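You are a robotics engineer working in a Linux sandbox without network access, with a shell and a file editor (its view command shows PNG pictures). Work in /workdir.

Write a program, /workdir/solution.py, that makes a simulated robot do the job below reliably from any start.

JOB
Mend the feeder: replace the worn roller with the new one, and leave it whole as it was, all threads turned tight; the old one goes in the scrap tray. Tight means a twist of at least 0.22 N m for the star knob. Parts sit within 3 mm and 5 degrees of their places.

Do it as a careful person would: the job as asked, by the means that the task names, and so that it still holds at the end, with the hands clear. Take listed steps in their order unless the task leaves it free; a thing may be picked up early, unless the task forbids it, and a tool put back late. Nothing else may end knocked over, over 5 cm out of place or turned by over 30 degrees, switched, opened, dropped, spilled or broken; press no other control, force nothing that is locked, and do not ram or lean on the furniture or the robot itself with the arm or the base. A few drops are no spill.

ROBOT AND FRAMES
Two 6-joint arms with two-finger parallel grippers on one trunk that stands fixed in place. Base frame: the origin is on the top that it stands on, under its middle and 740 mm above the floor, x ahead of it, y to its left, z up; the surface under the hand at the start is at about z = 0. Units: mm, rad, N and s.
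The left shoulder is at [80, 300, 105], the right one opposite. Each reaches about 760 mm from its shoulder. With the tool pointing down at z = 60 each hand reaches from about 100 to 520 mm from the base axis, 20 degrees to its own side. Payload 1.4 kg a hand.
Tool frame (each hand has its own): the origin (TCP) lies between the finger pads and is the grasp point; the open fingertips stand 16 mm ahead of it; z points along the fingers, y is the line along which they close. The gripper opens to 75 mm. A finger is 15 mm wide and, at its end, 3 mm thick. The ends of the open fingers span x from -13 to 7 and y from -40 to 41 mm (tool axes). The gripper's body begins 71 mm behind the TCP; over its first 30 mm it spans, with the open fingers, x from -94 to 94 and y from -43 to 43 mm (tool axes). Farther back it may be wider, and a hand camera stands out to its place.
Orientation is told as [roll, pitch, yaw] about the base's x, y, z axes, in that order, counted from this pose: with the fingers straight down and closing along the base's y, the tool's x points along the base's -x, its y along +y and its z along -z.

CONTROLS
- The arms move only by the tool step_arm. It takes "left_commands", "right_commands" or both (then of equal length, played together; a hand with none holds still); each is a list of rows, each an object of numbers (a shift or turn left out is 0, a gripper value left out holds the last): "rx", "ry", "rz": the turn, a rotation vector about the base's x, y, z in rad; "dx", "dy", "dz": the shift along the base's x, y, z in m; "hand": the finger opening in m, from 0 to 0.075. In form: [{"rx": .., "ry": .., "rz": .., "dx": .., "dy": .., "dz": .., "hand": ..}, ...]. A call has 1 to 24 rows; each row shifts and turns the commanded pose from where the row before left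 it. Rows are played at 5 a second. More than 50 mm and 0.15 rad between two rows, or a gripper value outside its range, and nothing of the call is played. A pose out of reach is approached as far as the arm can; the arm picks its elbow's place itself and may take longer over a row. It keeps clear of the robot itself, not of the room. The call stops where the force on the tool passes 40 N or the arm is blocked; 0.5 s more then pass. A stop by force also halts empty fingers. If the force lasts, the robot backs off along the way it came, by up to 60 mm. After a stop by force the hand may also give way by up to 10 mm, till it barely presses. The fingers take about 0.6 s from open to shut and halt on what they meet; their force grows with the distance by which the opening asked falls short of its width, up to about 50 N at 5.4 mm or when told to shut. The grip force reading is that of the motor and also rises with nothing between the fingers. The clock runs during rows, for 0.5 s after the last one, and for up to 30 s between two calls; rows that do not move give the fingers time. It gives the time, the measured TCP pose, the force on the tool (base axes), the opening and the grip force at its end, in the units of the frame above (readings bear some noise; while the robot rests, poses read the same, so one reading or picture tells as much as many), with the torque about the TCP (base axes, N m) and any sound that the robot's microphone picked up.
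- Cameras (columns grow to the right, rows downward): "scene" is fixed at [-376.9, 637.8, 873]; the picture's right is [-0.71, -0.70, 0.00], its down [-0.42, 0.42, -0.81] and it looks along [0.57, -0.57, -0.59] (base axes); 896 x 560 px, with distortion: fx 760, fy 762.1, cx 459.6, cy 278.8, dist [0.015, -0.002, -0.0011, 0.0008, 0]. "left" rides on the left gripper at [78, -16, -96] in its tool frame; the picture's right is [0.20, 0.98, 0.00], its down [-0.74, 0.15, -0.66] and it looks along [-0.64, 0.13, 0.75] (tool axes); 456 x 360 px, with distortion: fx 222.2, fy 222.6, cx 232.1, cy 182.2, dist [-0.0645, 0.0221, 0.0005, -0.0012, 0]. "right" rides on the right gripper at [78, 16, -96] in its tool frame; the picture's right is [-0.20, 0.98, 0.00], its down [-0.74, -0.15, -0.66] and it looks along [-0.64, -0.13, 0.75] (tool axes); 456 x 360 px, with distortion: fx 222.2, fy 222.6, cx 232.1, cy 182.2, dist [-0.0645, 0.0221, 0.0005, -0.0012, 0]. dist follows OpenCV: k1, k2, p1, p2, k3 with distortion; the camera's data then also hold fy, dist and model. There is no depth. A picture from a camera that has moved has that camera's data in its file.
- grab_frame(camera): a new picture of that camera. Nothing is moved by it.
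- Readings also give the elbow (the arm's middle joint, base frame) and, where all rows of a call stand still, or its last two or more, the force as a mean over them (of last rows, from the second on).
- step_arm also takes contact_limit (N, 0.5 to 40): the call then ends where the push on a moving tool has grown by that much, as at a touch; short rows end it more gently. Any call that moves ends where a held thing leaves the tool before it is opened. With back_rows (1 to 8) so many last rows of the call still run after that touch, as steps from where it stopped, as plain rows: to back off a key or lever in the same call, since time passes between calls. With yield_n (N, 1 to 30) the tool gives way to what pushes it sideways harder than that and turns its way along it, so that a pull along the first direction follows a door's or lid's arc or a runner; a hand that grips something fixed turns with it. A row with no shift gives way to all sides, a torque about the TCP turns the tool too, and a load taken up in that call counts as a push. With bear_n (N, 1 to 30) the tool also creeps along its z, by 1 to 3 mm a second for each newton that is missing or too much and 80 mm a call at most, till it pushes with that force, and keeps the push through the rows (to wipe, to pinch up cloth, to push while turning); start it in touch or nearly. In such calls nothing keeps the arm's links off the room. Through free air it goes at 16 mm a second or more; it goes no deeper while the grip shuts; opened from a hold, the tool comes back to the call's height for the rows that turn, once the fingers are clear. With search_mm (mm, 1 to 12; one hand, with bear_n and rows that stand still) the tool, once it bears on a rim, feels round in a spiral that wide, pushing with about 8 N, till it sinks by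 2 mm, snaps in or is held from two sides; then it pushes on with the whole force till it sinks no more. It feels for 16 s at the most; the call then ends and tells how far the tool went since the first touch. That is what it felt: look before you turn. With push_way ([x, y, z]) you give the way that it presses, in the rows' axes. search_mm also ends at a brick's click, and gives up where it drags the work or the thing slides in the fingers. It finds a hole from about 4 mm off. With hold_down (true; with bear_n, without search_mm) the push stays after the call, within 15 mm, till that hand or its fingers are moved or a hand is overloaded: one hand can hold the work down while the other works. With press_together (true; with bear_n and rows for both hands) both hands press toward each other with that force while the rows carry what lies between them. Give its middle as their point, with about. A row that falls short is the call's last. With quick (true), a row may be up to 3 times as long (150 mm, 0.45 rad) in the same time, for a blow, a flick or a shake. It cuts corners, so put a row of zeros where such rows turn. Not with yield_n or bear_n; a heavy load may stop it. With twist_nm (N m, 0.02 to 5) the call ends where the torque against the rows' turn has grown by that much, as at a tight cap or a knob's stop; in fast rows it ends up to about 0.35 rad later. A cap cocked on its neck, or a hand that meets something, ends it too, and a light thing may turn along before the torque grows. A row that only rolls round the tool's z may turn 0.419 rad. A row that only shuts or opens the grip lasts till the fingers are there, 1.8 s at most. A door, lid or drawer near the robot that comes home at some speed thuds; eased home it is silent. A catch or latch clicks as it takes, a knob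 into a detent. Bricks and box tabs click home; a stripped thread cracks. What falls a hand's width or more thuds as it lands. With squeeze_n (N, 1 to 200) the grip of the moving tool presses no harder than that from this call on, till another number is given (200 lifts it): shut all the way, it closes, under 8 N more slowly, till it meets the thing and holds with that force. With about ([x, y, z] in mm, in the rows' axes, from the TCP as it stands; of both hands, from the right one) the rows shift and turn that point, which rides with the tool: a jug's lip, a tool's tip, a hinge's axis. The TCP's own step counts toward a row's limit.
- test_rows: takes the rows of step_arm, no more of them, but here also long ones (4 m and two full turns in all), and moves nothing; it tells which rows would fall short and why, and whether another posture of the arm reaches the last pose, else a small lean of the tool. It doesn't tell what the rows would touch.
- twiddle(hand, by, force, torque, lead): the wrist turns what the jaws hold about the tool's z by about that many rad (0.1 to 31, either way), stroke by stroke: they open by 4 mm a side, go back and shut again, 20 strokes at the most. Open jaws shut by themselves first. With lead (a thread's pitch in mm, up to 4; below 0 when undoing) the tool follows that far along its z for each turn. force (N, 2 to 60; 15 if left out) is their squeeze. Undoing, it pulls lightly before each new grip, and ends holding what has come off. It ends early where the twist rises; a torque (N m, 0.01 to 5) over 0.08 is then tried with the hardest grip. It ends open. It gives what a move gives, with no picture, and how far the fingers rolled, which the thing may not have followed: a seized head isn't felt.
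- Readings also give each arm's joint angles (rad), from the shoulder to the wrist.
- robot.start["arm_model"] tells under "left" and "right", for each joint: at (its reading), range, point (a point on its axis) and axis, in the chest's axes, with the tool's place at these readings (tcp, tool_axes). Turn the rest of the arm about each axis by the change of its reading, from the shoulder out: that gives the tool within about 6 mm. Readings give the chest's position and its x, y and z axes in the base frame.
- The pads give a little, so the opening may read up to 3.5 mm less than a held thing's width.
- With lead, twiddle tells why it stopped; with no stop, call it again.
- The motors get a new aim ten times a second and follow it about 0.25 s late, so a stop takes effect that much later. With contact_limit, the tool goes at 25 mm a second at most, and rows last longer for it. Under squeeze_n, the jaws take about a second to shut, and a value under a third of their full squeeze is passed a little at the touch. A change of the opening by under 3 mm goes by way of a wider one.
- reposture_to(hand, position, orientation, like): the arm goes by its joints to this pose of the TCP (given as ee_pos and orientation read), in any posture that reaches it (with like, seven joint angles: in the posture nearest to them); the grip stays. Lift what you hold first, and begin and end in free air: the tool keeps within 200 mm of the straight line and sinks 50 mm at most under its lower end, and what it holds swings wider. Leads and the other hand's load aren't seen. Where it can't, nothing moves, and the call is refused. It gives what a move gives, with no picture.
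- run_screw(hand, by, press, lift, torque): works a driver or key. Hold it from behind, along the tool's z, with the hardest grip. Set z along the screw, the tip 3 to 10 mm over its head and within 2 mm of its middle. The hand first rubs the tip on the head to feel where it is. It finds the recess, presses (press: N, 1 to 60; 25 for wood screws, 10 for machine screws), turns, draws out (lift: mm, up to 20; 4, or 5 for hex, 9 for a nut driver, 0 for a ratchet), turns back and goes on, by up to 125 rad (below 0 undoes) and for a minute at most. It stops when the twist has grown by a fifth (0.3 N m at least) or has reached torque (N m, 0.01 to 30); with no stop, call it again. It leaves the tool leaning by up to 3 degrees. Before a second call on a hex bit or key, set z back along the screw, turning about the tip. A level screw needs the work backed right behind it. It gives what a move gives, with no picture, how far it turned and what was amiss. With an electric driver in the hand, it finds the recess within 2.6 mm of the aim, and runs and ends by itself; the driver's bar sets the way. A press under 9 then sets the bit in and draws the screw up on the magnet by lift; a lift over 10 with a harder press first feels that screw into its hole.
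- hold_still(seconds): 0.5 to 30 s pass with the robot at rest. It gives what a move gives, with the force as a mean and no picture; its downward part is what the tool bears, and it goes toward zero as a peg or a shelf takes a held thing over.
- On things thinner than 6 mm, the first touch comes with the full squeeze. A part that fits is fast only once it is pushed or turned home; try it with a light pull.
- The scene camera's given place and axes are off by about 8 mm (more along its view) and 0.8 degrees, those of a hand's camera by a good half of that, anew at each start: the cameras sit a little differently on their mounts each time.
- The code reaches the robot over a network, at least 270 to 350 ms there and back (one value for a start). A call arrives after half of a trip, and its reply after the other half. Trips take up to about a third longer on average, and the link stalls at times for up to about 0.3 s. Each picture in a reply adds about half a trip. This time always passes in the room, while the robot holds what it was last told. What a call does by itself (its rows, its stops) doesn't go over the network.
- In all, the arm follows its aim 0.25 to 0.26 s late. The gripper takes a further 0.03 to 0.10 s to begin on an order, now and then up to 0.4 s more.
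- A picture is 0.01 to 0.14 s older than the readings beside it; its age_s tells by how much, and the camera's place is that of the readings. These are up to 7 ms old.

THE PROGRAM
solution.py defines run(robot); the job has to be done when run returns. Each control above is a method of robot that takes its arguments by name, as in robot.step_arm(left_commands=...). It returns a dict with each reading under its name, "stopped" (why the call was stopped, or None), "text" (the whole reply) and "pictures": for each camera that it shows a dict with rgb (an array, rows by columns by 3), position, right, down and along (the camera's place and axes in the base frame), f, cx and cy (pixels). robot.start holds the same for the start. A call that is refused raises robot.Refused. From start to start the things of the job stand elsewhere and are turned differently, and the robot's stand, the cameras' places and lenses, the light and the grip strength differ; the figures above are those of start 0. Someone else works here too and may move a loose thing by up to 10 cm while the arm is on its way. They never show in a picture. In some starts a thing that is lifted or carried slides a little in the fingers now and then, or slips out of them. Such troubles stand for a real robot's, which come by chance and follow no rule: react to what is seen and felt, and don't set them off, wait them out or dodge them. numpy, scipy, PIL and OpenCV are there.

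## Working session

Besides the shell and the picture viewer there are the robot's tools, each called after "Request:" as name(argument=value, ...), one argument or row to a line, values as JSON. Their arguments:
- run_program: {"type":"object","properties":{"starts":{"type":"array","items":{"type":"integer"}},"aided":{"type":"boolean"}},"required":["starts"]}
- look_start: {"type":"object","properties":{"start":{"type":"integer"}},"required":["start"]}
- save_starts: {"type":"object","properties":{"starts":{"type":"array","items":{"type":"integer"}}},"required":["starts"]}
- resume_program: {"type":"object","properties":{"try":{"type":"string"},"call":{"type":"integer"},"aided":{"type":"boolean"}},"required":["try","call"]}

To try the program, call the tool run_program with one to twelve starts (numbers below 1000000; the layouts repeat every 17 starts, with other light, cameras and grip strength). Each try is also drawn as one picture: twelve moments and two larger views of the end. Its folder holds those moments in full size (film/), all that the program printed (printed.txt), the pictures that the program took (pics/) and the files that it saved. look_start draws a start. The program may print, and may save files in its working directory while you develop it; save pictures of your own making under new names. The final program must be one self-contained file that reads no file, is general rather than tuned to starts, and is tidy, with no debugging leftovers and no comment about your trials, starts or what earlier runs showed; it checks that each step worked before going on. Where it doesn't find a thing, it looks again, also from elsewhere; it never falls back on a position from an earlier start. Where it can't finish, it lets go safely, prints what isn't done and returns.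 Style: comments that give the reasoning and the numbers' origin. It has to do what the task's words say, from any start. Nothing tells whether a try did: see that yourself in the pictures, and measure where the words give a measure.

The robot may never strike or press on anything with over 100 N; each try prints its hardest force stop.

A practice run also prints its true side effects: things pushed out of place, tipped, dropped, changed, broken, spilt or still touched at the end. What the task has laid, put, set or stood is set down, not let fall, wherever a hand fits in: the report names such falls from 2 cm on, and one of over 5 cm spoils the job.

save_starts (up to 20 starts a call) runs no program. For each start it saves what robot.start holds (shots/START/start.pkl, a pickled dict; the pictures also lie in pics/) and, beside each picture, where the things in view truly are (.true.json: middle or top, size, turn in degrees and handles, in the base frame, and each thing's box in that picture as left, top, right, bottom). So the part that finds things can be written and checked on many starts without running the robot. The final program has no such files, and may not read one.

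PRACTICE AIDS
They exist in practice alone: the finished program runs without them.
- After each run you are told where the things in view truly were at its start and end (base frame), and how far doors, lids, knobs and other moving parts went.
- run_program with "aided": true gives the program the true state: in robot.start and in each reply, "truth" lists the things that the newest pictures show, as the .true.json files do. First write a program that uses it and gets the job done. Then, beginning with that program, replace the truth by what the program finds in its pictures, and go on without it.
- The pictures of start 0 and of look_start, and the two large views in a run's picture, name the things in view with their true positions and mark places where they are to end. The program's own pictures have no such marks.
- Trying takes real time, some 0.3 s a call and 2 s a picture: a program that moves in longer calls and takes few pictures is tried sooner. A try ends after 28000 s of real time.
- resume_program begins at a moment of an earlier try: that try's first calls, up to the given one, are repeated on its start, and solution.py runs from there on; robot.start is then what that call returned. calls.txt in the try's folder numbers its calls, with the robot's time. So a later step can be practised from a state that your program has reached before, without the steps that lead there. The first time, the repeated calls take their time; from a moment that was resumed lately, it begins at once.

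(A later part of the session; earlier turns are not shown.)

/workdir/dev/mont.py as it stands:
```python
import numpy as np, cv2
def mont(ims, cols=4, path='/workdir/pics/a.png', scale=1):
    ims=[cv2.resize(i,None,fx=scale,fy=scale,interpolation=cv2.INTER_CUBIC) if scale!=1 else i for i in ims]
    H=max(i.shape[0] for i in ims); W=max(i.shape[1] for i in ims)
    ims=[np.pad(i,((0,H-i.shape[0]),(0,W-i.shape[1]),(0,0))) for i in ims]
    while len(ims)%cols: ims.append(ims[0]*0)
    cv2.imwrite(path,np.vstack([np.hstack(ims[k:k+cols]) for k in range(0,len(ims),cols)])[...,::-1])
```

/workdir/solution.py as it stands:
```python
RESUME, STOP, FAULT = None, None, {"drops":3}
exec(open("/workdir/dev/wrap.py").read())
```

```bash
cd /workdir; cat dev/parts/30_model.py dev/parts/60_bench.py
```

```text
# ---------------------------------------------------------------- shapes

class Solid:
    """A convex body of one material; the parts are unions of these."""

    def __init__(self, points, material):
        hull = ConvexHull(points)
        self.points = np.asarray(points, float)[hull.vertices]
        self.planes = hull.equations[np.unique(np.round(hull.equations, 3), axis=0, return_index=True)[1]]
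        self.middle = (self.points.min(0) + self.points.max(0)) / 2
        self.radius = np.linalg.norm(self.points - self.middle, axis=1).max()
        self.material = material

    def hit(self, origin, rays):
        """How far each unit ray goes till it enters the body; inf if it misses."""
        result = np.full(len(rays), np.inf)
        to = self.middle - origin
        near = np.flatnonzero(to @ to - (rays @ to) ** 2 < self.radius ** 2)
        if len(near):
            rate = rays[near] @ self.planes[:, :3].T
            rate[np.abs(rate) < 1e-9] = 1e-9
            t = -(self.planes[:, :3] @ origin + self.planes[:, 3]) / rate
            enter = np.where(rate < 0, t, -np.inf).max(1)
            leave = np.where(rate > 0, t, np.inf).min(1)
            result[near] = np.where((enter <= leave) & (enter > 0), enter, np.inf)
        return result


def turned(profile, material, at=(0, 0), sides=32, phase=0.0):
    """A body of revolution about an upright axis, from its (radius, height) pairs."""
    angles = phase + np.arange(sides) * 2 * np.pi / sides
    return Solid([[at[0] + r * np.cos(a), at[1] + r * np.sin(a), z] for r, z in profile for a in angles], material)


def rod(radius, low, high, material, at=(0, 0), bevel=0.0, sides=32):
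    profile = [(radius, low + bevel), (radius, high - bevel)]
    if bevel:
        profile += [(radius - bevel, low), (radius - bevel, high)]
    return turned(profile, material, at, sides)


def block(low, high, material, bevel=0.0):
    low, high = np.array(low, float), np.array(high, float)
    points = []
    for corner in np.ndindex(2, 2, 2):
        inward = bevel * (1 - 2 * np.array(corner))
        for axis in range(3):
            points.append(np.where(corner, high, low) + inward * (np.arange(3) != axis))
    return Solid(points, material)


def corners(solids):
    return np.vstack([solid.points for solid in solids])


def skin(solids, step=9.0):
    """Points all over the solids: their corners and, on those with few corners, lines between them."""
    lines = [np.linspace(a, b, int(np.linalg.norm(b - a) / step) + 2) for solid in solids if len(solid.points) <= 8
             for a, b in combinations(solid.points, 2)]
    return np.unique(np.round(np.vstack(lines + [corners(solids)]) * 2) / 2, axis=0)


class Item:
    """A thing's solids and its pose."""

    def __init__(self, name, solids, T):
        self.name, self.solids, self.T = name, solids, T


class Kind:
    """A sort of part. It is gripped along its y, grip_height over its underside, and looks the same
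    after a turn by period. rests are the tilts (rad, about its x) at which it can lie on a level."""

    def __init__(self, solids, period, rests=(0.0,), grip_height=None):
        self.solids, self.period, self.grip_height = solids, period, grip_height
        self.material, self.skin = solids[0].material, skin(solids)
        self.size = np.ptp(self.skin, axis=0)
        self.middle = np.array([0, 0, self.size[2] / 2])
        self.tilts, self.rests = rests, [self.grounded(pose(rot([tilt, 0, 0]))) for tilt in rests]

    def footing(self, T):
        """The point under its middle that is as high as its lowest point."""
        return np.r_[apply(T, self.middle)[:2], apply(T, self.skin)[:, 2].min()]

    def grounded(self, T):
        return shifted(T, -self.footing(T))

    def lying(self, rest, step):
        """Its poses in one of its rests around the origin, turned in steps of about this size."""
        period = self.period if abs(rest[2, 2]) > 0.99 else 2 * np.pi
        for yaw in np.linspace(-period / 2, period / 2, max(int(period / step), 1), endpoint=False):
            yield upright((0, 0, 0), yaw if period > step else 0.0) @ rest


# The feeder's own frame: origin on the bench under the middle shaft, y along the bar, the label
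# toward -x. All sizes (mm) are measured on the parts from close pictures.
SHAFTS, STUDS = (-60.0, 0.0, 60.0), (-115.0, 115.0)
ROLLER_SEAT, COLLAR_SEAT, BAR_SEAT, KNOB_SEAT = 22.0, 64.0, 83.0, 97.0
PLATE_TOP, SHAFT_TOP, STUD_TOP = 16.3, 95.0, 107.5
PITCH, THREAD_TOP = 1.25, 105.0      # M8; a knob takes the thread with its underside at this height
ROLLER_STOPS = (ROLLER_SEAT, SHAFT_TOP)

FRAME = [block([-49.8, -144.4, 0], [49.8, 144.4, PLATE_TOP], "green", 2.7),
         block([-47.2, -50, 16], [-32.9, 50, 16.5], "white")]
FRAME += [turned([(6.2, 16), (6.2, 20.7)], "black", (x, y), 6) for x in (-35.9, 35.9) for y in (-134, 134)]
FRAME += [rod(9.8, 16, BAR_SEAT, "steel", (0, y)) for y in STUDS]
FRAME += [rod(4, BAR_SEAT, STUD_TOP, "steel", (0, y), 0.7, 16) for y in STUDS]
FRAME += [rod(5, 16, SHAFT_TOP, "steel", (0, y), 1.3, 16) for y in SHAFTS]

# The loose parts have their origin in the middle of their underside. A grip height leaves the finger
# tips, 6 mm below it, clear of what the part stands on. A knob on its side may lean on its hub, at 64 degrees.
HUB = [rod(13, 0.0, 0.3, "white"), rod(13, 41.9, 42.2, "white"), rod(6, -0.1, 0.3, "black"), rod(6, 42, 42.3, "black")]
HOLES = [rod(5.5 if x in SHAFTS else 4.8, -0.05, 14.05, "black", (x, 0), sides=20) for x in SHAFTS + STUDS]
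LOBES = [rod(6.5, 13, 26, "black", (12.5 * np.cos(a), 12.5 * np.sin(a)), 1.5, 16) for a in np.arange(6) * np.pi / 3]
ROUND = 1e-3
ROLLER = Kind([rod(23.9, 0.1, 42.1, "blue", bevel=1.75)] + HUB, ROUND, (0, np.pi / 2), 27)
WORN = Kind([turned([(r, 21.1 + end * z) for r, z in ((21.8, 0), (23.9, 14), (23.9, 19.2), (22.2, 21))], "worn")
             for end in (1, -1)] + HUB, ROUND, (0, np.pi / 2), 27)
COLLAR = Kind([rod(12, 0, 18, "brass")], ROUND, (0, np.pi / 2), 10)
BAR = Kind([block([-135, -16, 0], [135, 16, 14], "alu")] + HOLES, np.pi, (0,), 9)
KNOB = Kind([rod(10, 0, 13, "black"), rod(15, 13, 26, "black", bevel=1.5, sides=18)] + LOBES,
            np.pi / 3, (0, np.pi, np.radians(64), np.pi / 2), 14)
TRAY_FLOOR = 4.0
TRAY_WALL = np.array([[x * (half - short), half - inward, z] for half, z in ((61, 0), (64, 35))
                      for short, inward in ((6, 0), (3, 3)) for x in (-1, 1)])
TRAY = Kind([block([-58, -58, 0], [58, 58, TRAY_FLOOR], "red")]
            + [Solid(TRAY_WALL @ rot(k * np.pi / 2 * UP), "red") for k in range(4)], np.pi / 2)

# Where each part sits in the feeder's frame, and the whole feeder as one body to search for.
ROLLER_SEATS = [upright([0, y, ROLLER_SEAT]) for y in SHAFTS]
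COLLAR_SEATS = [upright([0, y, COLLAR_SEAT]) for y in SHAFTS]
BAR_SEATS = [upright([0, 0, BAR_SEAT], np.pi / 2)]
KNOB_SEATS = [upright([0, y, KNOB_SEAT], np.pi / 2) for y in STUDS]
FEEDER = Kind(FRAME + [Solid(apply(seat, solid.points), solid.material) for kind, seats in (
    (ROLLER, ROLLER_SEATS), (COLLAR, COLLAR_SEATS), (BAR, BAR_SEATS), (KNOB, KNOB_SEATS))
    for seat in seats for solid in kind.solids[:2]], np.pi)

# The left hand's fingers as its camera sees them, measured at several openings: from the root along
# the outer edge to the tip and back along the inner edge, y counted from the pad's face. The right
# hand is its mirror image.
FINGER_LINES = {
    -1: np.array([[7.2, -24.6, -56.9], [6.9, -6.4, -12.7], [6.3, -1.9, 15.0], [5.0, 0.7, 15.5],
                  [-8.7, 0.8, 12.3], [-59.1, -2.3, -41.6]]),
    1: np.array([[7.5, 22.4, -52.7], [7.1, 6.2, -12.4], [6.7, 1.7, 14.4], [4.3, 0.1, 16.5],
                 [-6.8, -0.4, 15.2], [-59.2, 3.0, -41.5]]),
}
# One finger and the gripper's body, a little too large, for what they hide.
FINGER = {side: [Solid(np.array([[8, -1, 17], [8, 4, 17], [-10, -1, 17], [-10, 4, 17], [8, -1, -13], [8, 8, -13],
                                 [-37, 0, -13]]) * [1, side, 1], "black"),
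                 Solid(np.array([[8, -1, -13], [8, 8, -13], [-37, 0, -13], [8, 27, -57], [8, 27, -75], [8, 0, -75],
                                 [-78, 1, -57], [-78, 27, -57]]) * [1, side, 1], "black")] for side in (-1, 1)}
PALM = [block([-90, -66, -95], [14, 66, -65], "black")]


# An arm's foot plate, the post between the arms, and the corners of a ball as thick as their joints.
FOOT_PLATE = [block([-30, -102, 0], [46, 102, 1], "black")]
POST = Item("robot", [rod(45, 0, 100, "black", sides=12)], np.eye(4))
BALL = 45 * unit(np.vstack([np.eye(3), -np.eye(3), np.array(list(np.ndindex(2, 2, 2))) - 0.5]))
RIDING = ("robot", "held")      # the names of the items that move with a hand's camera


def gripper_items(T, width):
    return [Item("robot", PALM, T)] + [Item("robot", FINGER[s], T @ pose(None, [0, s * width / 2, 0])) for s in (-1, 1)]


GRIP_POINT = np.array([0.0, 0.0, 10.0])      # in the tool frame, 6 mm short of the finger tips
FINGER_SKIN = {side: skin(FINGER[side]) for side in (-1, 1)}
# The body as the robot's data give it, up to where only the camera's stalk goes on, and the fingers'
# rail, which hangs 22 mm lower on the far side.
BODY_SKIN = np.hstack([np.mgrid[-94:16:12j, -45:45:10j, -101:-71:2j].reshape(3, -1),
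                       np.mgrid[-96:-68:5j, -46:46:13j, -49:-49:1j].reshape(3, -1)]).T


# ---------------------------------------------------------------- what stands where

class Part(Item):
    """A thing of the job. Its state is "seated" (on its shaft or studs), "loose" (at rest at T), "held" or
    "lost". stops are the heights of its underside at which it can stay on its shaft or studs; at the
    last one it meets them."""

    def __init__(self, name, kind, seat=None, stops=(0.0,)):
        super().__init__(name, kind.solids, seat)
        self.kind, self.seat, self.stops, self.entry = kind, seat, stops, stops[-1]
        self.state = "lost" if seat is None else "seated"
        self.fallen = False      # from a slip till a hand has set it down again

    def middle(self):
        return apply(self.T, self.kind.middle)

    def standing(self):
        return tilt_of(self.T) < 0.3

    def home(self):
        return self.state == "seated" and abs(self.T[2, 3] - self.seat[2, 3]) < 2.5

    def deep_on_shaft(self):
        return (self.kind in (ROLLER, WORN) and self.T[2, 3] < self.entry - 10
                and np.linalg.norm((self.T - self.seat)[:2, 3]) < 6)

    def perches(self):
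        """The poses in which it may have dropped back onto its shaft or studs."""
        turns = np.array([0, 1, -1]) * KNOB.period / 3 if self.kind is KNOB else [0.0]
        return [upright(np.r_[self.seat[:2, 3], z], yaw_of(self.seat) + turn) for z in self.stops for turn in turns]


class Bench:
    """The known things, and maps of the bench top: where it has been seen bare, and how high things are."""

    CELL, CORNER = 3.0, np.array([-150.0, -810.0])
    GRID = np.dstack([*np.meshgrid(np.arange(300) * CELL - 150, np.arange(540) * CELL - 810), np.zeros((540, 300))])

    def __init__(self, feet):
        self.pillars = np.array(feet + [np.zeros(3)])      # the arms' feet and the post between them, 45 mm in radius
        self.from_robot = np.linalg.norm(self.GRID[:, :, None] - self.pillars, axis=3).min(2)
        self.frame, self.bar, self.rollers, self.collars, self.knobs, self.parts = None, None, [], [], [], []
        self.bare, self.once_bare = np.zeros((2,) + self.GRID.shape[:2], bool)
        self.met = []      # tool poses on the way to which the hand met something

    def set_feeder(self, T):
        """Takes the feeder to stand at T, whole."""
        self.frame = Item("feeder", FRAME, T)
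        self.rollers = [Part("roller", ROLLER, T @ seat, ROLLER_STOPS) for seat in ROLLER_SEATS]
        self.collars = [Part("collar", COLLAR, T @ seat, (COLLAR_SEAT, SHAFT_TOP)) for seat in COLLAR_SEATS]
        self.bar = Part("bar", BAR, T @ BAR_SEATS[0], (BAR_SEAT, SHAFT_TOP, STUD_TOP))
        self.knobs = [Part(f"{side} knob", KNOB, T @ seat, (THREAD_TOP, STUD_TOP))
                      for side, seat in zip(("right", "left"), KNOB_SEATS)]
        self.parts = self.rollers + self.collars + [self.bar] + self.knobs

    def things(self, but=None):
        present = [part for part in self.parts if part.state in ("seated", "loose") and part is not but]
        return present + ([self.frame] if self.frame else [])

    def landmarks(self):
        """What the cameras take their bearings from: the feeder's parts whose outline is exact."""
        return [self.frame] + [p for p in self.parts if p.home() and p.kind in (ROLLER, BAR)]

    def at(self, chart, points):
        index = np.rint((points[..., :2] - self.CORNER) / self.CELL).astype(int)
        return chart[np.clip(index[..., 1], 0, chart.shape[0] - 1), np.clip(index[..., 0], 0, chart.shape[1] - 1)]

    def note(self, view, close):
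        """Marks the bench as bare where a picture shows it so. A close picture also takes the mark
        back where it shows something, 12 mm wide or more, that no known thing accounts for."""
        pixels = view.project(self.GRID)
        shown = view.inside(pixels) & ((self.GRID - view.T[:3, 3]) @ view.T[:3, 2] > 50)
        plain = np.zeros(shown.shape, np.float32)
        plain[shown] = suits(sample(view.colour, pixels[shown]), "bench")
        coarse, shape = cells(view, 6)
        covered = widen((cast(view, self.things() + view.robot, coarse)[1] >= 0).reshape(shape), 1)
        shown[shown] = sample(covered.astype(np.float32), (pixels[shown] + 0.5) / 6 - 0.5) < 0.3
        self.bare |= shown & (cv2.medianBlur(plain, 5) > 0.4)
        self.once_bare |= self.bare
        if close:
            strange = shown & (plain < 0.03) & (np.linalg.norm(self.GRID - view.T[:3, 3], axis=2) < 300)
            self.bare &= cv2.morphologyEx(strange.astype(np.uint8), cv2.MORPH_OPEN, np.ones((4, 4))) == 0

    def behind(self):
        """The far side of the feeder, where the leaflet stands."""
        return apply(inv(self.frame.T), self.GRID)[..., 0] > 50

    def tops(self, but=None):
        """For each cell, the height of the known things."""
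        top = np.zeros(self.bare.shape, np.float32)
        shapes = [apply(item.T, solid.points) for item in self.things(but) for solid in item.solids]
        for points in sorted(shapes, key=lambda points: points[:, 2].max()):
            outline_cells = cv2.convexHull(np.rint((points[:, :2] - self.CORNER) / self.CELL).astype(np.int32))
            cv2.fillConvexPoly(top, outline_cells, float(points[:, 2].max()))
        return top

    def bears(self, tops, kind, T):
        """Whether a thing could rest at T: on what is under it, and with its core sunk into nothing."""
        points, middle = apply(T, kind.skin), apply(T, kind.middle)
        under = self.at(tops, middle + 0.6 * (points - middle))
        return abs(under.max() - points[:, 2].min()) < 3.5

    def heights(self, but=None, margin=3.0):
        """For each cell, the height to stay above."""
        top = self.tops(but)
        if self.frame:
            # Whatever hides the bench on the far side is taken to rise as steeply as a leaflet on its stand.
            unknown = self.behind() & ~self.once_bare & (top == 0)
            top = np.maximum(top, 2 * self.CELL * cv2.distanceTransform(unknown.astype(np.uint8), cv2.DIST_L2, 3) - 30)
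        size = 2 * int(round(margin / self.CELL)) + 1
        return np.where(self.from_robot < 55, 500, cv2.dilate(top, cv2.getStructuringElement(cv2.MORPH_ELLIPSE, (size, size))))

    def clearance(self, heights, points):
        return (points[:, 2] - self.at(heights, points)).min()

    def nearest_pillar(self, points):
        return min(self.pillars, key=lambda pillar: np.linalg.norm((points - pillar)[:, :2], axis=1).min())

    def elbow_room(self, part):
        """For each cell, how far it is to the nearest place that is not free for the part."""
        free = self.bare & (self.heights(part, 0) == 0)
        return self.CELL * cv2.distanceTransform(free.astype(np.uint8), cv2.DIST_L2, 5)

    def fits(self, room, kind, places, yaw, gap=28.0):
        """Whether a part may stand at the places, with a gap around it for the open fingers."""
        half = (kind.size[0] - kind.size[1]) / 2
        spine = np.linspace(-half, half, 13)[:, None] * [np.cos(yaw), np.sin(yaw), 0]
        return self.at(room, places[..., None, :] + spine).min(-1) >= kind.size[1] / 2 + gap

    def mishaps(self, tool):
        """How often the hand has met something on its way to about this pose."""
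        return sum(np.linalg.norm((tool - met)[:2, 3]) < 25 and abs(wrap(yaw_of(tool) - yaw_of(met))) < 0.5 for met in self.met)

    def spots(self, part, arms):
        """Free places (place, yaw) for a part within easy reach of the arms, the nearest first."""
        room, places = self.elbow_room(part), self.GRID[::5, ::5][~self.behind()[::5, ::5]]
        far, near = np.max([arm.distance(places) for arm in arms], axis=0), self.at(self.from_robot, places)
        keep = (near > 170) & (far < 430)
        for met in self.met:
            keep &= np.linalg.norm((places - met[:3, 3])[:, :2], axis=1) > 45
        cost = (np.linalg.norm((places - part.middle())[:, :2], axis=1)
                + 1.5 * (np.maximum(far - 330, 0) + np.maximum(240 - near, 0)))
        places, cost = places[keep], cost[keep]
        found = []
        for turn in np.radians([0, 30, -30, 60, -60, 90]) if part.kind is BAR else [0.0]:
            yaw = yaw_of(part.T) + turn
            fitting = np.flatnonzero(self.fits(room, part.kind, places, yaw))
            found += [(cost[k] + 100 * abs(turn), places[k], yaw) for k in fitting]
        chosen = []
        for _, place, yaw in sorted(found, key=lambda entry: entry[0]):
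            if all(np.linalg.norm(place - other) > 40 or yaw != turned_to for other, turned_to in chosen):
                chosen.append((place, yaw))
                if len(chosen) == 12:
                    break
        return chosen

    def ways_out(self, part):
        """Places to which a part on the bench can slide in a straight line, those with the most room first."""
        heights, points = self.heights(part, 0), apply(part.T, part.kind.skin)
        room = self.CELL * cv2.distanceTransform((self.once_bare & (heights == 0)).astype(np.uint8), cv2.DIST_L2, 5)
        worth = np.minimum(self.from_robot, 240) + np.minimum(room, 80)
        ways = [rot(angle * UP) @ [length, 0, 0] for angle in np.arange(0, 6.28, np.pi / 8) for length in (50, 100)]
        places = [part.T[:3, 3] + way for way in ways
                  if not any(self.at(heights, points + share * way).any() for share in (0.2, 0.4, 0.6, 0.8, 1.0, 1.1))]
        return sorted((place for place in places if self.at(worth, place) > self.at(worth, part.T[:3, 3]) + 20),
                      key=lambda place: -self.at(worth, place))

    def route(self, arm, goal, width):
        """Steps that lead straight up, around the arm's foot and to a place above the goal, no higher
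        than it takes to clear everything by 12 mm. A loose roller may stand anywhere, unseen."""
        start, heights = arm.true(), np.maximum(self.heights(margin=12), ROLLER.size[2])
        body = arm.skin(max(arm.width(), width or 0))
        pivot = arm.in_hand[:3, 3] if arm.held else None
        if arm.held:
            body = np.vstack([body, apply(arm.in_hand, arm.held.kind.skin)])
        ends, tilts = [], []
        for share, T in enumerate((start, goal)):
            heading = arm.heading(T[:3, 3])
            ends.append([heading, arm.distance(T[:3, 3]), T[2, 3], wrap(yaw_of(T) - heading), share])
            tilts.append(rot(-yaw_of(T) * UP) @ T[:3, :3])
        legs, tilt = np.repeat(ends, 2, axis=0), rotvec(tilts[1] @ tilts[0].T)
        if np.abs(legs[2] - legs[1])[[0, 3]].sum() > 0.5:
            legs[1:3, 1] = np.maximum(legs[1:3, 1], TURNING_ROOM)
        stations, path = [legs[0]], []
        for a, b in zip(legs, legs[1:]):
            change = b - a
            way = np.hypot(change[0] * max(a[1], b[1]), change[1])
            count = max(way / 28, (abs(change[0] + change[3]) + change[4] * np.linalg.norm(tilt)) / 0.135, change[4])
            stations += list(np.linspace(a, b, int(np.ceil(count)) + 1)[1:])
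        for heading, distance, z, roll, share in stations:
            T = pose(rot((heading + roll) * UP) @ rot(share * tilt) @ tilts[0], arm.around(heading, distance, z))
            for _ in range(8):
                lean = arm.least_lean(arm.as_read(T), pivot=pivot)[0]
                if lean == np.inf:
                    return None
                points = apply(arm.leaned(T, lean, pivot), body)
                lack = 12 - self.clearance(heights, points)
                if lack < 2:
                    break
                # What is too high to get over is the robot itself, and that is passed at more of a distance.
                T = shifted(T, lack * UP if lack < 150 else 12 * unit((T[:3, 3] - self.nearest_pillar(points)) * [1, 1, 0]))
            if lack >= 150:
                return None
            path.append(T)
        levels = np.array([T[2, 3] for T in path])
        path = [arm.as_read(shifted(T, (levels[max(k - 1, 0):k + 2].max() - T[2, 3]) * UP)) for k, T in enumerate(path)]
        # The tool trails its command, so it waits a row at the top before it goes sideways.
        return arm.line(arm.read(), path[0], 20) + [(T, width) for T in path]
```

```bash
cd /workdir; cat dev/lib.py; cat dev/wrap.py; sed -n 1,400p runs/032_start111/trace.txt | tail -70
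```

```text
import glob,time,pickle,json,sys
sys.path.insert(0,'/workdir/dev')
for _f in sorted(glob.glob('/workdir/dev/parts/*.py')): exec(compile(open(_f).read(),_f,'exec'))
from mont import *
np.set_printoptions(precision=2,suppress=True,linewidth=200)
_bench={}
def mkview(pic,key=None):
    v=View(pic); raw=log_colour(v.rgb); b=bench_colour(v,raw)
    if b is None: b=_bench[key]
    _bench[key]=b; v.colour=(raw-b).astype(np.float32); v.bench=b; return v
def thing(truth,name,near=None):
    c=[t for t in truth if t['name']==name and 'centre' in t]
    if near is not None: c.sort(key=lambda t:np.linalg.norm(np.array(t['centre'])[:2]-np.array(near)[:2]))
    return c[0] if c else None
def draw(v,targets,items,k=1,gamma=0.7):
    a=cv2.resize((255*(v.rgb/255.)**gamma).astype('uint8'),None,fx=k,fy=k,interpolation=cv2.INTER_CUBIC)
    e=visible_edges(v,targets,items,2.5) if targets else None
    if e is not None:
        off,found=find_edges(v,e[1],e[2],e[3],2)
        for u,g in zip(e[1],found&(np.abs(off)<1)): cv2.circle(a,tuple(((u+0.5)*k-0.5).round().astype(int).tolist()),0 if k<3 else 1,(0,255,0) if g else (255,0,0),-1)
    return a
LAY={0:((370,-50),(387,272),(395,-341)),1:((370,50),(203,98),(246,-147)),2:((370,300),(324,503),(226,122)),3:((270,300),(126,509),(193,38)),4:((320,250),(202,508),(166,39)),5:((370,50),(357,286),(206,-167)),6:((370,250),(350,496),(300,-91)),7:((370,50),(242,107),(255,-141)),8:((320,300),(211,426),(223,20)),9:((320,300),(134,441),(155,48)),10:((370,50),(354,341),(209,-226)),11:((320,200),(255,461),(275,-47)),12:((320,250),(201,410),(319,-23)),13:((370,150),(215,49),(223,-136)),14:((370,50),(273,200),(416,-234)),15:((370,150),(196,204),(293,-160)),16:((370,200),(236,478),(264,-119))}
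def load(run):
    f=open(f'/workdir/runs/{run}/log.pkl','rb'); L=[]
    try:
        while True: L.append(pickle.load(f))
    except EOFError: pass
    pic=None
    for e in L:
        if e['what']=='call' and e['name']=='grab_frame': pic=e['reply']['pictures']; tr=e['reply'].get('truth')
        if e['what']=='look': e['pic']=pic[e['side']]; e['truth']=tr
    return L
def look_at(L,n):
    e=[e for e in L if e['what']=='look' and e['n']==n][0]; v=mkview(e['pic'],e['side']); v.T=e['T']
    items=[Item('feeder',FRAME,e['frame'])]+[Item('held' if st=='held' else nm,globals()[k].solids,T) for nm,k,st,T in e['parts'] if st!='lost']
    return e,v,items,gripper_items(e['tool'],e['width'])
def calls(L,a,b):
    for e in L:
        if e['what']=='call' and a<=e['n']<=b and e['name']=='step_arm':
            k=e['args']; h='left' if 'left_commands' in k else 'right'; rows=k[h+'_commands']; r=e['reply']
            print(e['n'],h,len(rows),{x:y for x,y in k.items() if 'comm' not in x},'d',np.round([1000*sum(w.get(x,0) for w in rows) for x in('dx','dy','dz')],1),'rz%.0f'%np.degrees(sum(w.get('rz',0) for w in rows)),
                  '->',r[h+'_ee_pos'],np.degrees(r[h+'_orientation']).round(1),'F',r[h+'_contact_force'],'M',r[h+'_ft_torque'],'w',r[h+'_width'],(r['stopped'] or '')[:40])
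def state(run,n):
    "the job as the wrapper pickled it, without a robot"
    KINDS={k:v for k,v in globals().items() if isinstance(v,Kind)}
    SH={**KINDS,**{k+'.solids':v.solids for k,v in KINDS.items()},'FRAME':FRAME,'robot':None}
    class Un(pickle.Unpickler):
        def persistent_load(s,k): return SH[k]
        def find_class(s,m,k): return globals()[k] if m=='sol' else super().find_class(m,k)
    SH['first']=Un(open(f'/workdir/runs/{run}/first.pkl','rb')).load()
    job=Job.__new__(Job); job.__dict__.update(Un(open(f'/workdir/runs/{run}/state_{n}.pkl','rb')).load()[1]); return job
def view_at(job,L,n):
    "picture n of the log, as the job would have had it"
    c=[e for e in L if e['what']=='call' and e['n']<=n]; job.link.reading=[e for e in c if e['name']!='grab_frame'][-1]['reply']
    cam=c[-1]['args']['camera']; v=job.link.view(cam,c[-1]['reply']['pictures'][cam])
    if cam=='scene': v.robot=job.own_parts(); return job.trued(v)
    e=[e for e in L if e['what']=='look' and e['n']==n][0]; a=job.arms[cam=='right']; a.errors=e['errors']; a.last_fix=a.read(); v.T=e['T']; v.robot=job.own_parts(); return v
# development wrapper: runs the parts with tracing and logs.  solution.py:  RESUME=None; exec(open('/workdir/dev/wrap.py').read())
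import sys,types,glob,time,pickle,builtins,traceback,os
S=types.ModuleType('sol'); sys.modules['sol']=S; G=S.__dict__
for _f in sorted(glob.glob('/workdir/dev/parts/*.py')): exec(compile(open(_f).read(),_f,'exec'),G)
G['time']=time; exec(open('/workdir/dev/spy.py').read(),G)
np=S.np; np.set_printoptions(precision=2,suppress=True,linewidth=200)
KINDS={n:v for n,v in G.items() if isinstance(v,S.Kind)}
SHARED={**KINDS,**{n+'.solids':k.solids for n,k in KINDS.items()},'FRAME':S.FRAME}
class Rec:
    def __init__(s,robot): s.r=robot; s.Refused=robot.Refused; s.start=robot.start; s.n=0; s.t=robot.start.get('t',0); s.log=open('log.pkl','wb'); s.truth=robot.start.get('truth'); s.fault=None
    def put(s,**e): pickle.dump(dict(e,n=s.n,t=s.t),s.log); s.log.flush()
    def __getattr__(s,name):
        def f(**k):
            if name=='step_arm' and s.fault: 
                r=s.fault(k)
                if r: return r
            r=getattr(s.r,name)(**k); s.n+=1; s.t=r.get('t',s.t); s.truth=r.get('truth',s.truth)
            s.put(what='call',name=name,args=k,reply={a:b for a,b in r.items() if a!='pictures' or name=='grab_frame'})
            if r.get('stopped'): G['print']('   STOP',r['stopped'])
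            snd=[l for l in r.get('text','').split('\n') if 'sound' in l.lower() or 'heard' in l.lower()]
            if snd: G['print']('   SOUND',snd)
            return r
        return f
def kname(k): return next(n for n,v in KINDS.items() if v is k)
def run(robot):
    rec=Rec(robot); out=open('trace.txt','w')
    def pr(*a):
        line=f'{rec.t:.0f} #{rec.n} '+' '.join(map(str,a)); out.write(line+'\n'); out.flush()
        if not str(a[0]).startswith(' '): builtins.print(line)
    G['print']=pr; SHARED['robot']=rec
    rec.put(what='start',start=robot.start)
    _look=S.Scout.look
    def look(self,arm,rough=False):
        before=arm.true(); v=_look(self,arm,rough); sh,tu=S.gap(before,arm.true())
        rec.put(what='look',side=arm.side,T=v.T,fixed=v.fixed,tool=arm.true(),mount=arm.mount,width=arm.width(),errors=arm.errors,frame=self.bench.frame.T,held=arm.held and arm.held.name,in_hand=arm.in_hand,
                parts=[(p.name,kname(p.kind),p.state,p.T) for p in self.bench.parts])
        pr('     look',arm.side,'fixed' if v.fixed else 'NOT FIXED','%.2f/%d'%G.get('last_fit',(0,0)),'moved',sh.round(1),np.degrees(tu).round(1),
           *(['held %.2f'%G.get('held_fit',-1),S.twist_of(arm.in_hand@S.inv(arm.taken_as),S.GRIP_POINT)*[1,1,1,57,57,57]] if arm.held else []))
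        return v
    S.Scout.look=look
    _align=S.align
    def align(*a,**k):
        f=_align(*a,**k)
        if k.get('camera'): G['last_fit']=(f.share,f.count)
        if a[1] and a[1][0].name=='held' and len(a[5])==5: G['held_fit']=f.share
        return f
    G['align']=align
    ids={id(v):n for n,v in SHARED.items()}
    class Pk(pickle.Pickler):
        def persistent_id(s,o): return ids.get(id(o))
    class Un(pickle.Unpickler):
        def persistent_load(s,n): return SHARED[n]
    _see=S.Job.see_through; NOW={}
    if FAULT:
        rng=np.random.default_rng(int(abs(robot.start['left_ee_pos'][0]*1000+robot.start['right_ee_pos'][1]*77))+FAULT.get('seed',0))
        todo=FAULT.get('at') or {int(k):(rng.uniform(12,60) if rng.random()<FAULT.get('low',0.6) else rng.uniform(60,220)) for k in rng.choice(FAULT.get('of',range(10)),FAULT.get('drops',0),replace=False)}
        pr('  FAULTS',todo)
        def fault(k):
            job=NOW.get('job'); arm=job and job.holder()
            if not arm or NOW['k'] not in todo or arm.side+'_commands' not in k: return None
            rows=k[arm.side+'_commands']
            for j,row in enumerate(rows):
                todo[NOW['k']]-=1000*np.linalg.norm([row['dx'],row['dy'],row['dz']])
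                if todo[NOW['k']]<0:
                    del todo[NOW['k']]; w=arm.width(); rec.fault=None
                    r=rec.step_arm(**{**k,arm.side+'_commands':rows[:j+1]})
                    rec.step_arm(**{arm.side+'_commands':[{'hand':min(w+14,75)/1000}]})
                    pr('INJECTED drop of',arm.held.name,'at',r[arm.side+'_ee_pos'])
                    rec.step_arm(**{arm.side+'_commands':[{}]*2})
                    r=rec.step_arm(**{arm.side+'_commands':[{'hand':0.0}]}); rec.fault=fault
                    return dict(r,stopped='the held thing left the tool')
        rec.fault=fault
        if FAULT.get('jam'):
            _push=S.Handler.push_to; left=[1]
            def push(self,arm,T,z,beyond):
                if arm.held.kind is S.ROLLER and z<30 and left:
                    left.pop(); turn=(arm.chain.rates(arm.joints())@np.array([0,0,0,-1,-1,0])*FAULT['jam'])[3:]
                    T=S.twist_pose(np.r_[0,0,0,turn],T[:3,3]+40*S.UP)@T; pr('INJECTED tilt',np.degrees(turn))
                return _push(self,arm,T,z,beyond)
            S.Handler.push_to=push
    def see(self,step,*parts):
        if step.__name__ in('take_off','scrap','put_on'):
            if id(self.first_views) not in ids: pickle.dump(self.first_views,open('first.pkl','wb')); ids[id(self.first_views)]='first'
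            k=[s[1:] for s in _steps(self)].index((step,*parts)); NOW.update(job=self,k=k); Pk(open(f'state_{rec.n}.pkl','wb')).dump((k,self.__dict__)); pr('  STATE',k,'call',rec.n)
        return _see(self,step,*parts)
    _steps=S.Job.steps; S.Job.see_through=see
    if RESUME:
        SHARED['first']=pickle.load(open(os.path.dirname(RESUME)+'/first.pkl','rb'))
        k,d=Un(open(RESUME,'rb')).load()
        if 'left_ee_pos' in robot.start and robot.start['t']>d['link'].reading['t']+2:
            d['link'].reading=robot.start
            for a in d['arms']: a.aim=a.read(); a.command=a.read()
        for n,v in S.Bench([a.foot for a in d['arms']]).__dict__.items(): d['bench'].__dict__.setdefault(n,v)
        S.Job.__init__=lambda self,robot: self.__dict__.update(d); S.Job.survey=lambda self:None; S.Job.steps=lambda self:_steps(self)[k:STOP]
    t=time.time()
    try: S.run(rec)
    except Exception: pr(traceback.format_exc())
    pr('END real %.0f cpu %.0f'%(time.time()-t,time.process_time()))
29 #16   STATE 0 call 16
29 #16    winder left knob -> W(left,0,90)  
36 #18      look left fixed 0.98/361 moved [-0.3 -0.2 -0.4] [-0.2 -0.1 -0.1]
38 #20      look left fixed 0.97/384 moved [-0.4 -0.  -0. ] [0.1 0.1 0.1]
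38 #20    sight_knob W(left,0,90) -> 97.61  
112 #34    pulls_off -> False  
120 #36    pulls_off -> True  
120 #37      look left fixed 0.89/114 moved [ 1.  -0.3 -1.1] [-0.3 -0.  -0.1] held 0.74 [-3.61  0.06 -1.02 -0.   -0.03 -0.  ]
125 #39    SOUND ['heard: thud']
125 #39 INJECTED drop of left knob at [311.8, 456.8, 130.5]
128 #41 the left knob slipped out of the fingers
133 #45      look left fixed 0.97/197 moved [-0.3  1.  -0.3] [-0.1  0.1  0.2]
133 #45    locate left knob _ 0.10 -> True  
137 #47      look left NOT FIXED 1.00/22 moved [0. 0. 0.] [0. 0. 0.]
142 #49      look left fixed 0.94/307 moved [-0.7  0.5 -0.2] [-0.1 -0.1  0.1]
142 #49    locate left knob _ 0.28 -> True  1.7s
142 #49    inspect left knob -> True  2.2s
142 #49    search left knob -> None  3.1s
142 #49    plan_awkward left knob -> (left,<[-4.4, -7.5, 4.5] y60 t33>)  
150 #51      look left fixed 0.79/109 moved [-0.7  3.4  0.1] [ 0.5 -0.1 -0.2]
150 #51    locate left knob _ 0.10 -> True  
156 #53      look left fixed 0.88/154 moved [-1.  -0.3  0.4] [-0.2 -0.1  0.2]
160 #55      look left fixed 0.94/424 moved [-0.2  0.2 -0.2] [-0.1  0.   0.2]
160 #55    locate left knob _ 0.28 -> True  3.9s
160 #55    inspect left knob -> True  4.9s
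160 #55    search left knob _ -> None  5.2s
160 #55    track left knob _ -> False  5.3s
160 #55 the left knob was not where it had been
160 #55    plan_awkward left knob -> (left,<[-4.4, -7.6, 4.5] y60 t33>)  
173 #58      look left fixed 0.85/143 moved [-0.6  2.7  3. ] [ 0.1 -0.4 -0.2]
173 #58    locate left knob _ 0.10 -> True  
178 #60      look left fixed 0.89/144 moved [-0.6 -0.4 -0.1] [-0.1 -0.1  0.2]
183 #62      look left fixed 0.94/417 moved [0.1 0.4 0.1] [-0.   0.1  0.2]
183 #62    locate left knob _ 0.28 -> True  3.8s
183 #62    inspect left knob -> True  5.0s
183 #62    search left knob _ -> None  5.3s
183 #62    track left knob _ -> False  5.4s
183 #62 the left knob was not where it had been
183 #62    plan_awkward left knob -> (left,<[-4.4, -7.6, 4.5] y60 t33>)  
195 #65      look left fixed 0.86/140 moved [-0.5  1.7  1.8] [-0.  -0.2 -0.4]
195 #65    locate left knob _ 0.10 -> True  
200 #67      look left fixed 0.90/145 moved [-0.2 -0.1 -0.4] [-0.1 -0.2  0.2]
205 #69      look left fixed 0.93/416 moved [-0.2 -0.1  0.1] [-0.1  0.1  0.2]
205 #69    locate left knob _ 0.28 -> True  4.9s
205 #69    inspect left knob -> True  5.7s
205 #69    search left knob _ -> None  5.8s
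205 #69    track left knob _ -> False  5.9s
205 #69 the left knob was not where it had been
205 #69    plan_awkward left knob -> (left,<[-4.4, -7.6, 4.5] y60 t33>)  
219 #72      look left fixed 0.88/138 moved [-0.6  1.   1.4] [-0.  -0.1 -0.4]
219 #72    locate left knob _ 0.10 -> True  
224 #74      look left fixed 0.88/150 moved [-0.5 -0.4  0.1] [ 0.1 -0.   0.2]
229 #76      look left fixed 0.93/422 moved [ 0.2 -0.4  0. ] [-0.2  0.1  0. ]
229 #76    locate left knob _ 0.28 -> True  3.8s
229 #76    inspect left knob -> True  4.7s
229 #76    search left knob _ -> None  5.0s
229 #76    track left knob _ -> False  5.1s
229 #76 the left knob was not where it had been
229 #76    plan_awkward left knob -> (left,<[-4.4, -7.6, 4.5] y60 t33>)  
241 #79      look left fixed 0.87/145 moved [-0.4  0.9  1.2] [-0.  -0.1 -0.4]
241 #79    locate left knob _ 0.10 -> True  
246 #81      look left fixed 0.89/148 moved [-0.4 -0.2 -0.4] [ 0.  -0.1  0.2]
251 #83      look left fixed 0.93/422 moved [-0.3  0.3  0.2] [-0.   0.2  0.2]
251 #83    locate left knob _ 0.28 -> True  4.0s
251 #83    inspect left knob -> True  4.9s
251 #83    search left knob _ -> None  5.1s
251 #83    track left knob _ -> False  5.2s
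251 #83 the left knob was not where it had been
251 #83 giving up, as the left knob was not where it had been; not done: take off the left knob, take off the right knob, take off the bar, take off the collar, put the worn roller in the scrap tray, put on the new roller, put on the collar, put on the bar, put on the right knob, put on the left knob
259 #84 END real 403 cpu 45
```

```bash
cd /workdir; for L in 1 3 7 8; do echo == $L; grep -v "^done" /tmp/mk/e_$L.txt | tail -25 | cut -c1-220; done
```

```text
== 1
2334    locate bar _ 0.10 -> True  
2347    locate bar _ 0.28 -> False  1.6s
2347    inspect bar -> False  2.4s
2357    locate bar _ 0.10 -> True  
2369    locate bar _ 0.28 -> False  1.9s
2369    inspect bar -> False  3.5s
2379    locate bar _ 0.10 -> True  
2393    locate bar _ 0.28 -> False  1.8s
2393    inspect bar -> False  2.7s
2394    locate bar _ 0.10 -> False  
2403    locate bar _ 0.10 -> True  
2413    locate bar _ 0.28 -> False  2.0s
2413    inspect bar -> False  3.1s
2422    locate bar _ 0.10 -> True  
2433    locate bar _ 0.28 -> False  1.7s
2433    inspect bar -> False  2.5s
2443    locate bar _ 0.10 -> True  
2455    locate bar _ 0.28 -> False  1.7s
2455    inspect bar -> False  3.0s
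2464    locate bar _ 0.10 -> True  
2477    locate bar _ 0.28 -> False  1.6s
2477    inspect bar -> False  2.5s
2477 the bar was not found
2477 giving up, as the bar was not found; not done: take off the bar, take off the collar, put the worn roller in the scrap tray, put on the new roller, put on the collar, put on the bar, put on the right knob, put on th
RESULT ['1', '11', 'msd'] (('FAIL', ['new', 'bar', 'knob0', 'knob1', 'worn']), [0.0, 0.0]) tests 0 sim 2484 calls 994 pics 415 cpu 438 (mock 65)
== 3
28    search scrap tray _ -> None  
28    winder left knob -> W(left,0,90)  
34    sight_knob W(left,0,90) -> 97.00  
96    pulls_off -> False  
104    pulls_off -> False  
111    pulls_off -> True  
112    MOCK drop knob1 [249.03 409.06  25.67] 64.0
112 the left knob slipped out of the fingers
119    locate left knob _ 0.10 -> True  
127    locate left knob _ 0.28 -> True  2.0s
127    inspect left knob -> True  2.8s
127    search left knob -> None  3.9s
127    plan_awkward left knob -> None  
131    plan_awkward left knob -> None  
131 no hand can get hold of the left knob
131    plan_awkward left knob -> None  
131 no hand can get hold of the left knob
131    plan_awkward left knob -> None  
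131 no hand can get hold of the left knob
131    plan_awkward left knob -> None  
131 no hand can get hold of the left knob
131    plan_awkward left knob -> None  
131 no hand can get hold of the left knob
131 giving up, as no hand can get hold of the left knob; not done: take off the left knob, take off the right knob, take off the bar, take off the collar, put the worn roller in the scrap tray, put on the new roller, put
RESULT ['3', '11', 'msd'] (('FAIL', ['new', 'knob1', 'worn']), [0.32, 0.0]) tests 0 sim 131 calls 49 pics 16 cpu 9 (mock 3)
== 7
571 the left knob slipped out of the fingers
576    locate left knob _ 0.10 -> False  
577    locate left knob _ 0.10 -> True  
592    locate left knob _ 0.28 -> False  
592    inspect left knob -> False  
600    locate left knob _ 0.10 -> False  
603    locate left knob _ 0.10 -> True  
610    locate left knob _ 0.28 -> True  2.2s
610    inspect left knob -> True  3.2s
610    search left knob -> None  8.0s
610    winder left knob -> W(left,0.09,90)  
610    plan_awkward left knob -> None  
615    plan_awkward left knob -> None  
615 no hand can get hold of the left knob
615    winder left knob -> W(left,0.09,90)  
615    plan_awkward left knob -> None  
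615 no hand can get hold of the left knob
615    winder left knob -> W(left,0.09,90)  
615    plan_awkward left knob -> None  
615 no hand can get hold of the left knob
615    winder left knob -> W(left,0.09,90)  
615    plan_awkward left knob -> None  
615 no hand can get hold of the left knob
615 giving up, as no hand can get hold of the left knob; not done: put on the left knob
RESULT ['7', '11', 'msd'] (('FAIL', ['knob1']), [0.32, 0.0]) tests 9 sim 615 calls 282 pics 78 cpu 41 (mock 15)
== 8
548    plan left knob _ _ -> None  
548    plan_awkward left knob -> None  
548 no hand can get hold of the left knob
548    winder left knob -> W(left,0,90)  
548    plan left knob _ _ _ -> None  
548    plan left knob _ _ -> None  
548    plan_awkward left knob -> None  
548 no hand can get hold of the left knob
548    winder left knob -> W(left,0,90)  
548    plan left knob _ _ _ -> None  
548    plan left knob _ _ -> None  
548    plan_awkward left knob -> None  
548 no hand can get hold of the left knob
548    winder left knob -> W(left,0,90)  
548    plan left knob _ _ _ -> None  
548    plan left knob _ _ -> None  
548    plan_awkward left knob -> None  
548 no hand can get hold of the left knob
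548    winder left knob -> W(left,0,90)  
548    plan left knob _ _ _ -> None  
548    plan left knob _ _ -> None  
548    plan_awkward left knob -> None  
548 no hand can get hold of the left knob
548 giving up, as no hand can get hold of the left knob; not done: put on the left knob
RESULT ['8', '11', 'msd'] (('FAIL', ['knob1']), [0.32, 0.0]) tests 3 sim 548 calls 243 pics 69 cpu 35 (mock 14)
```

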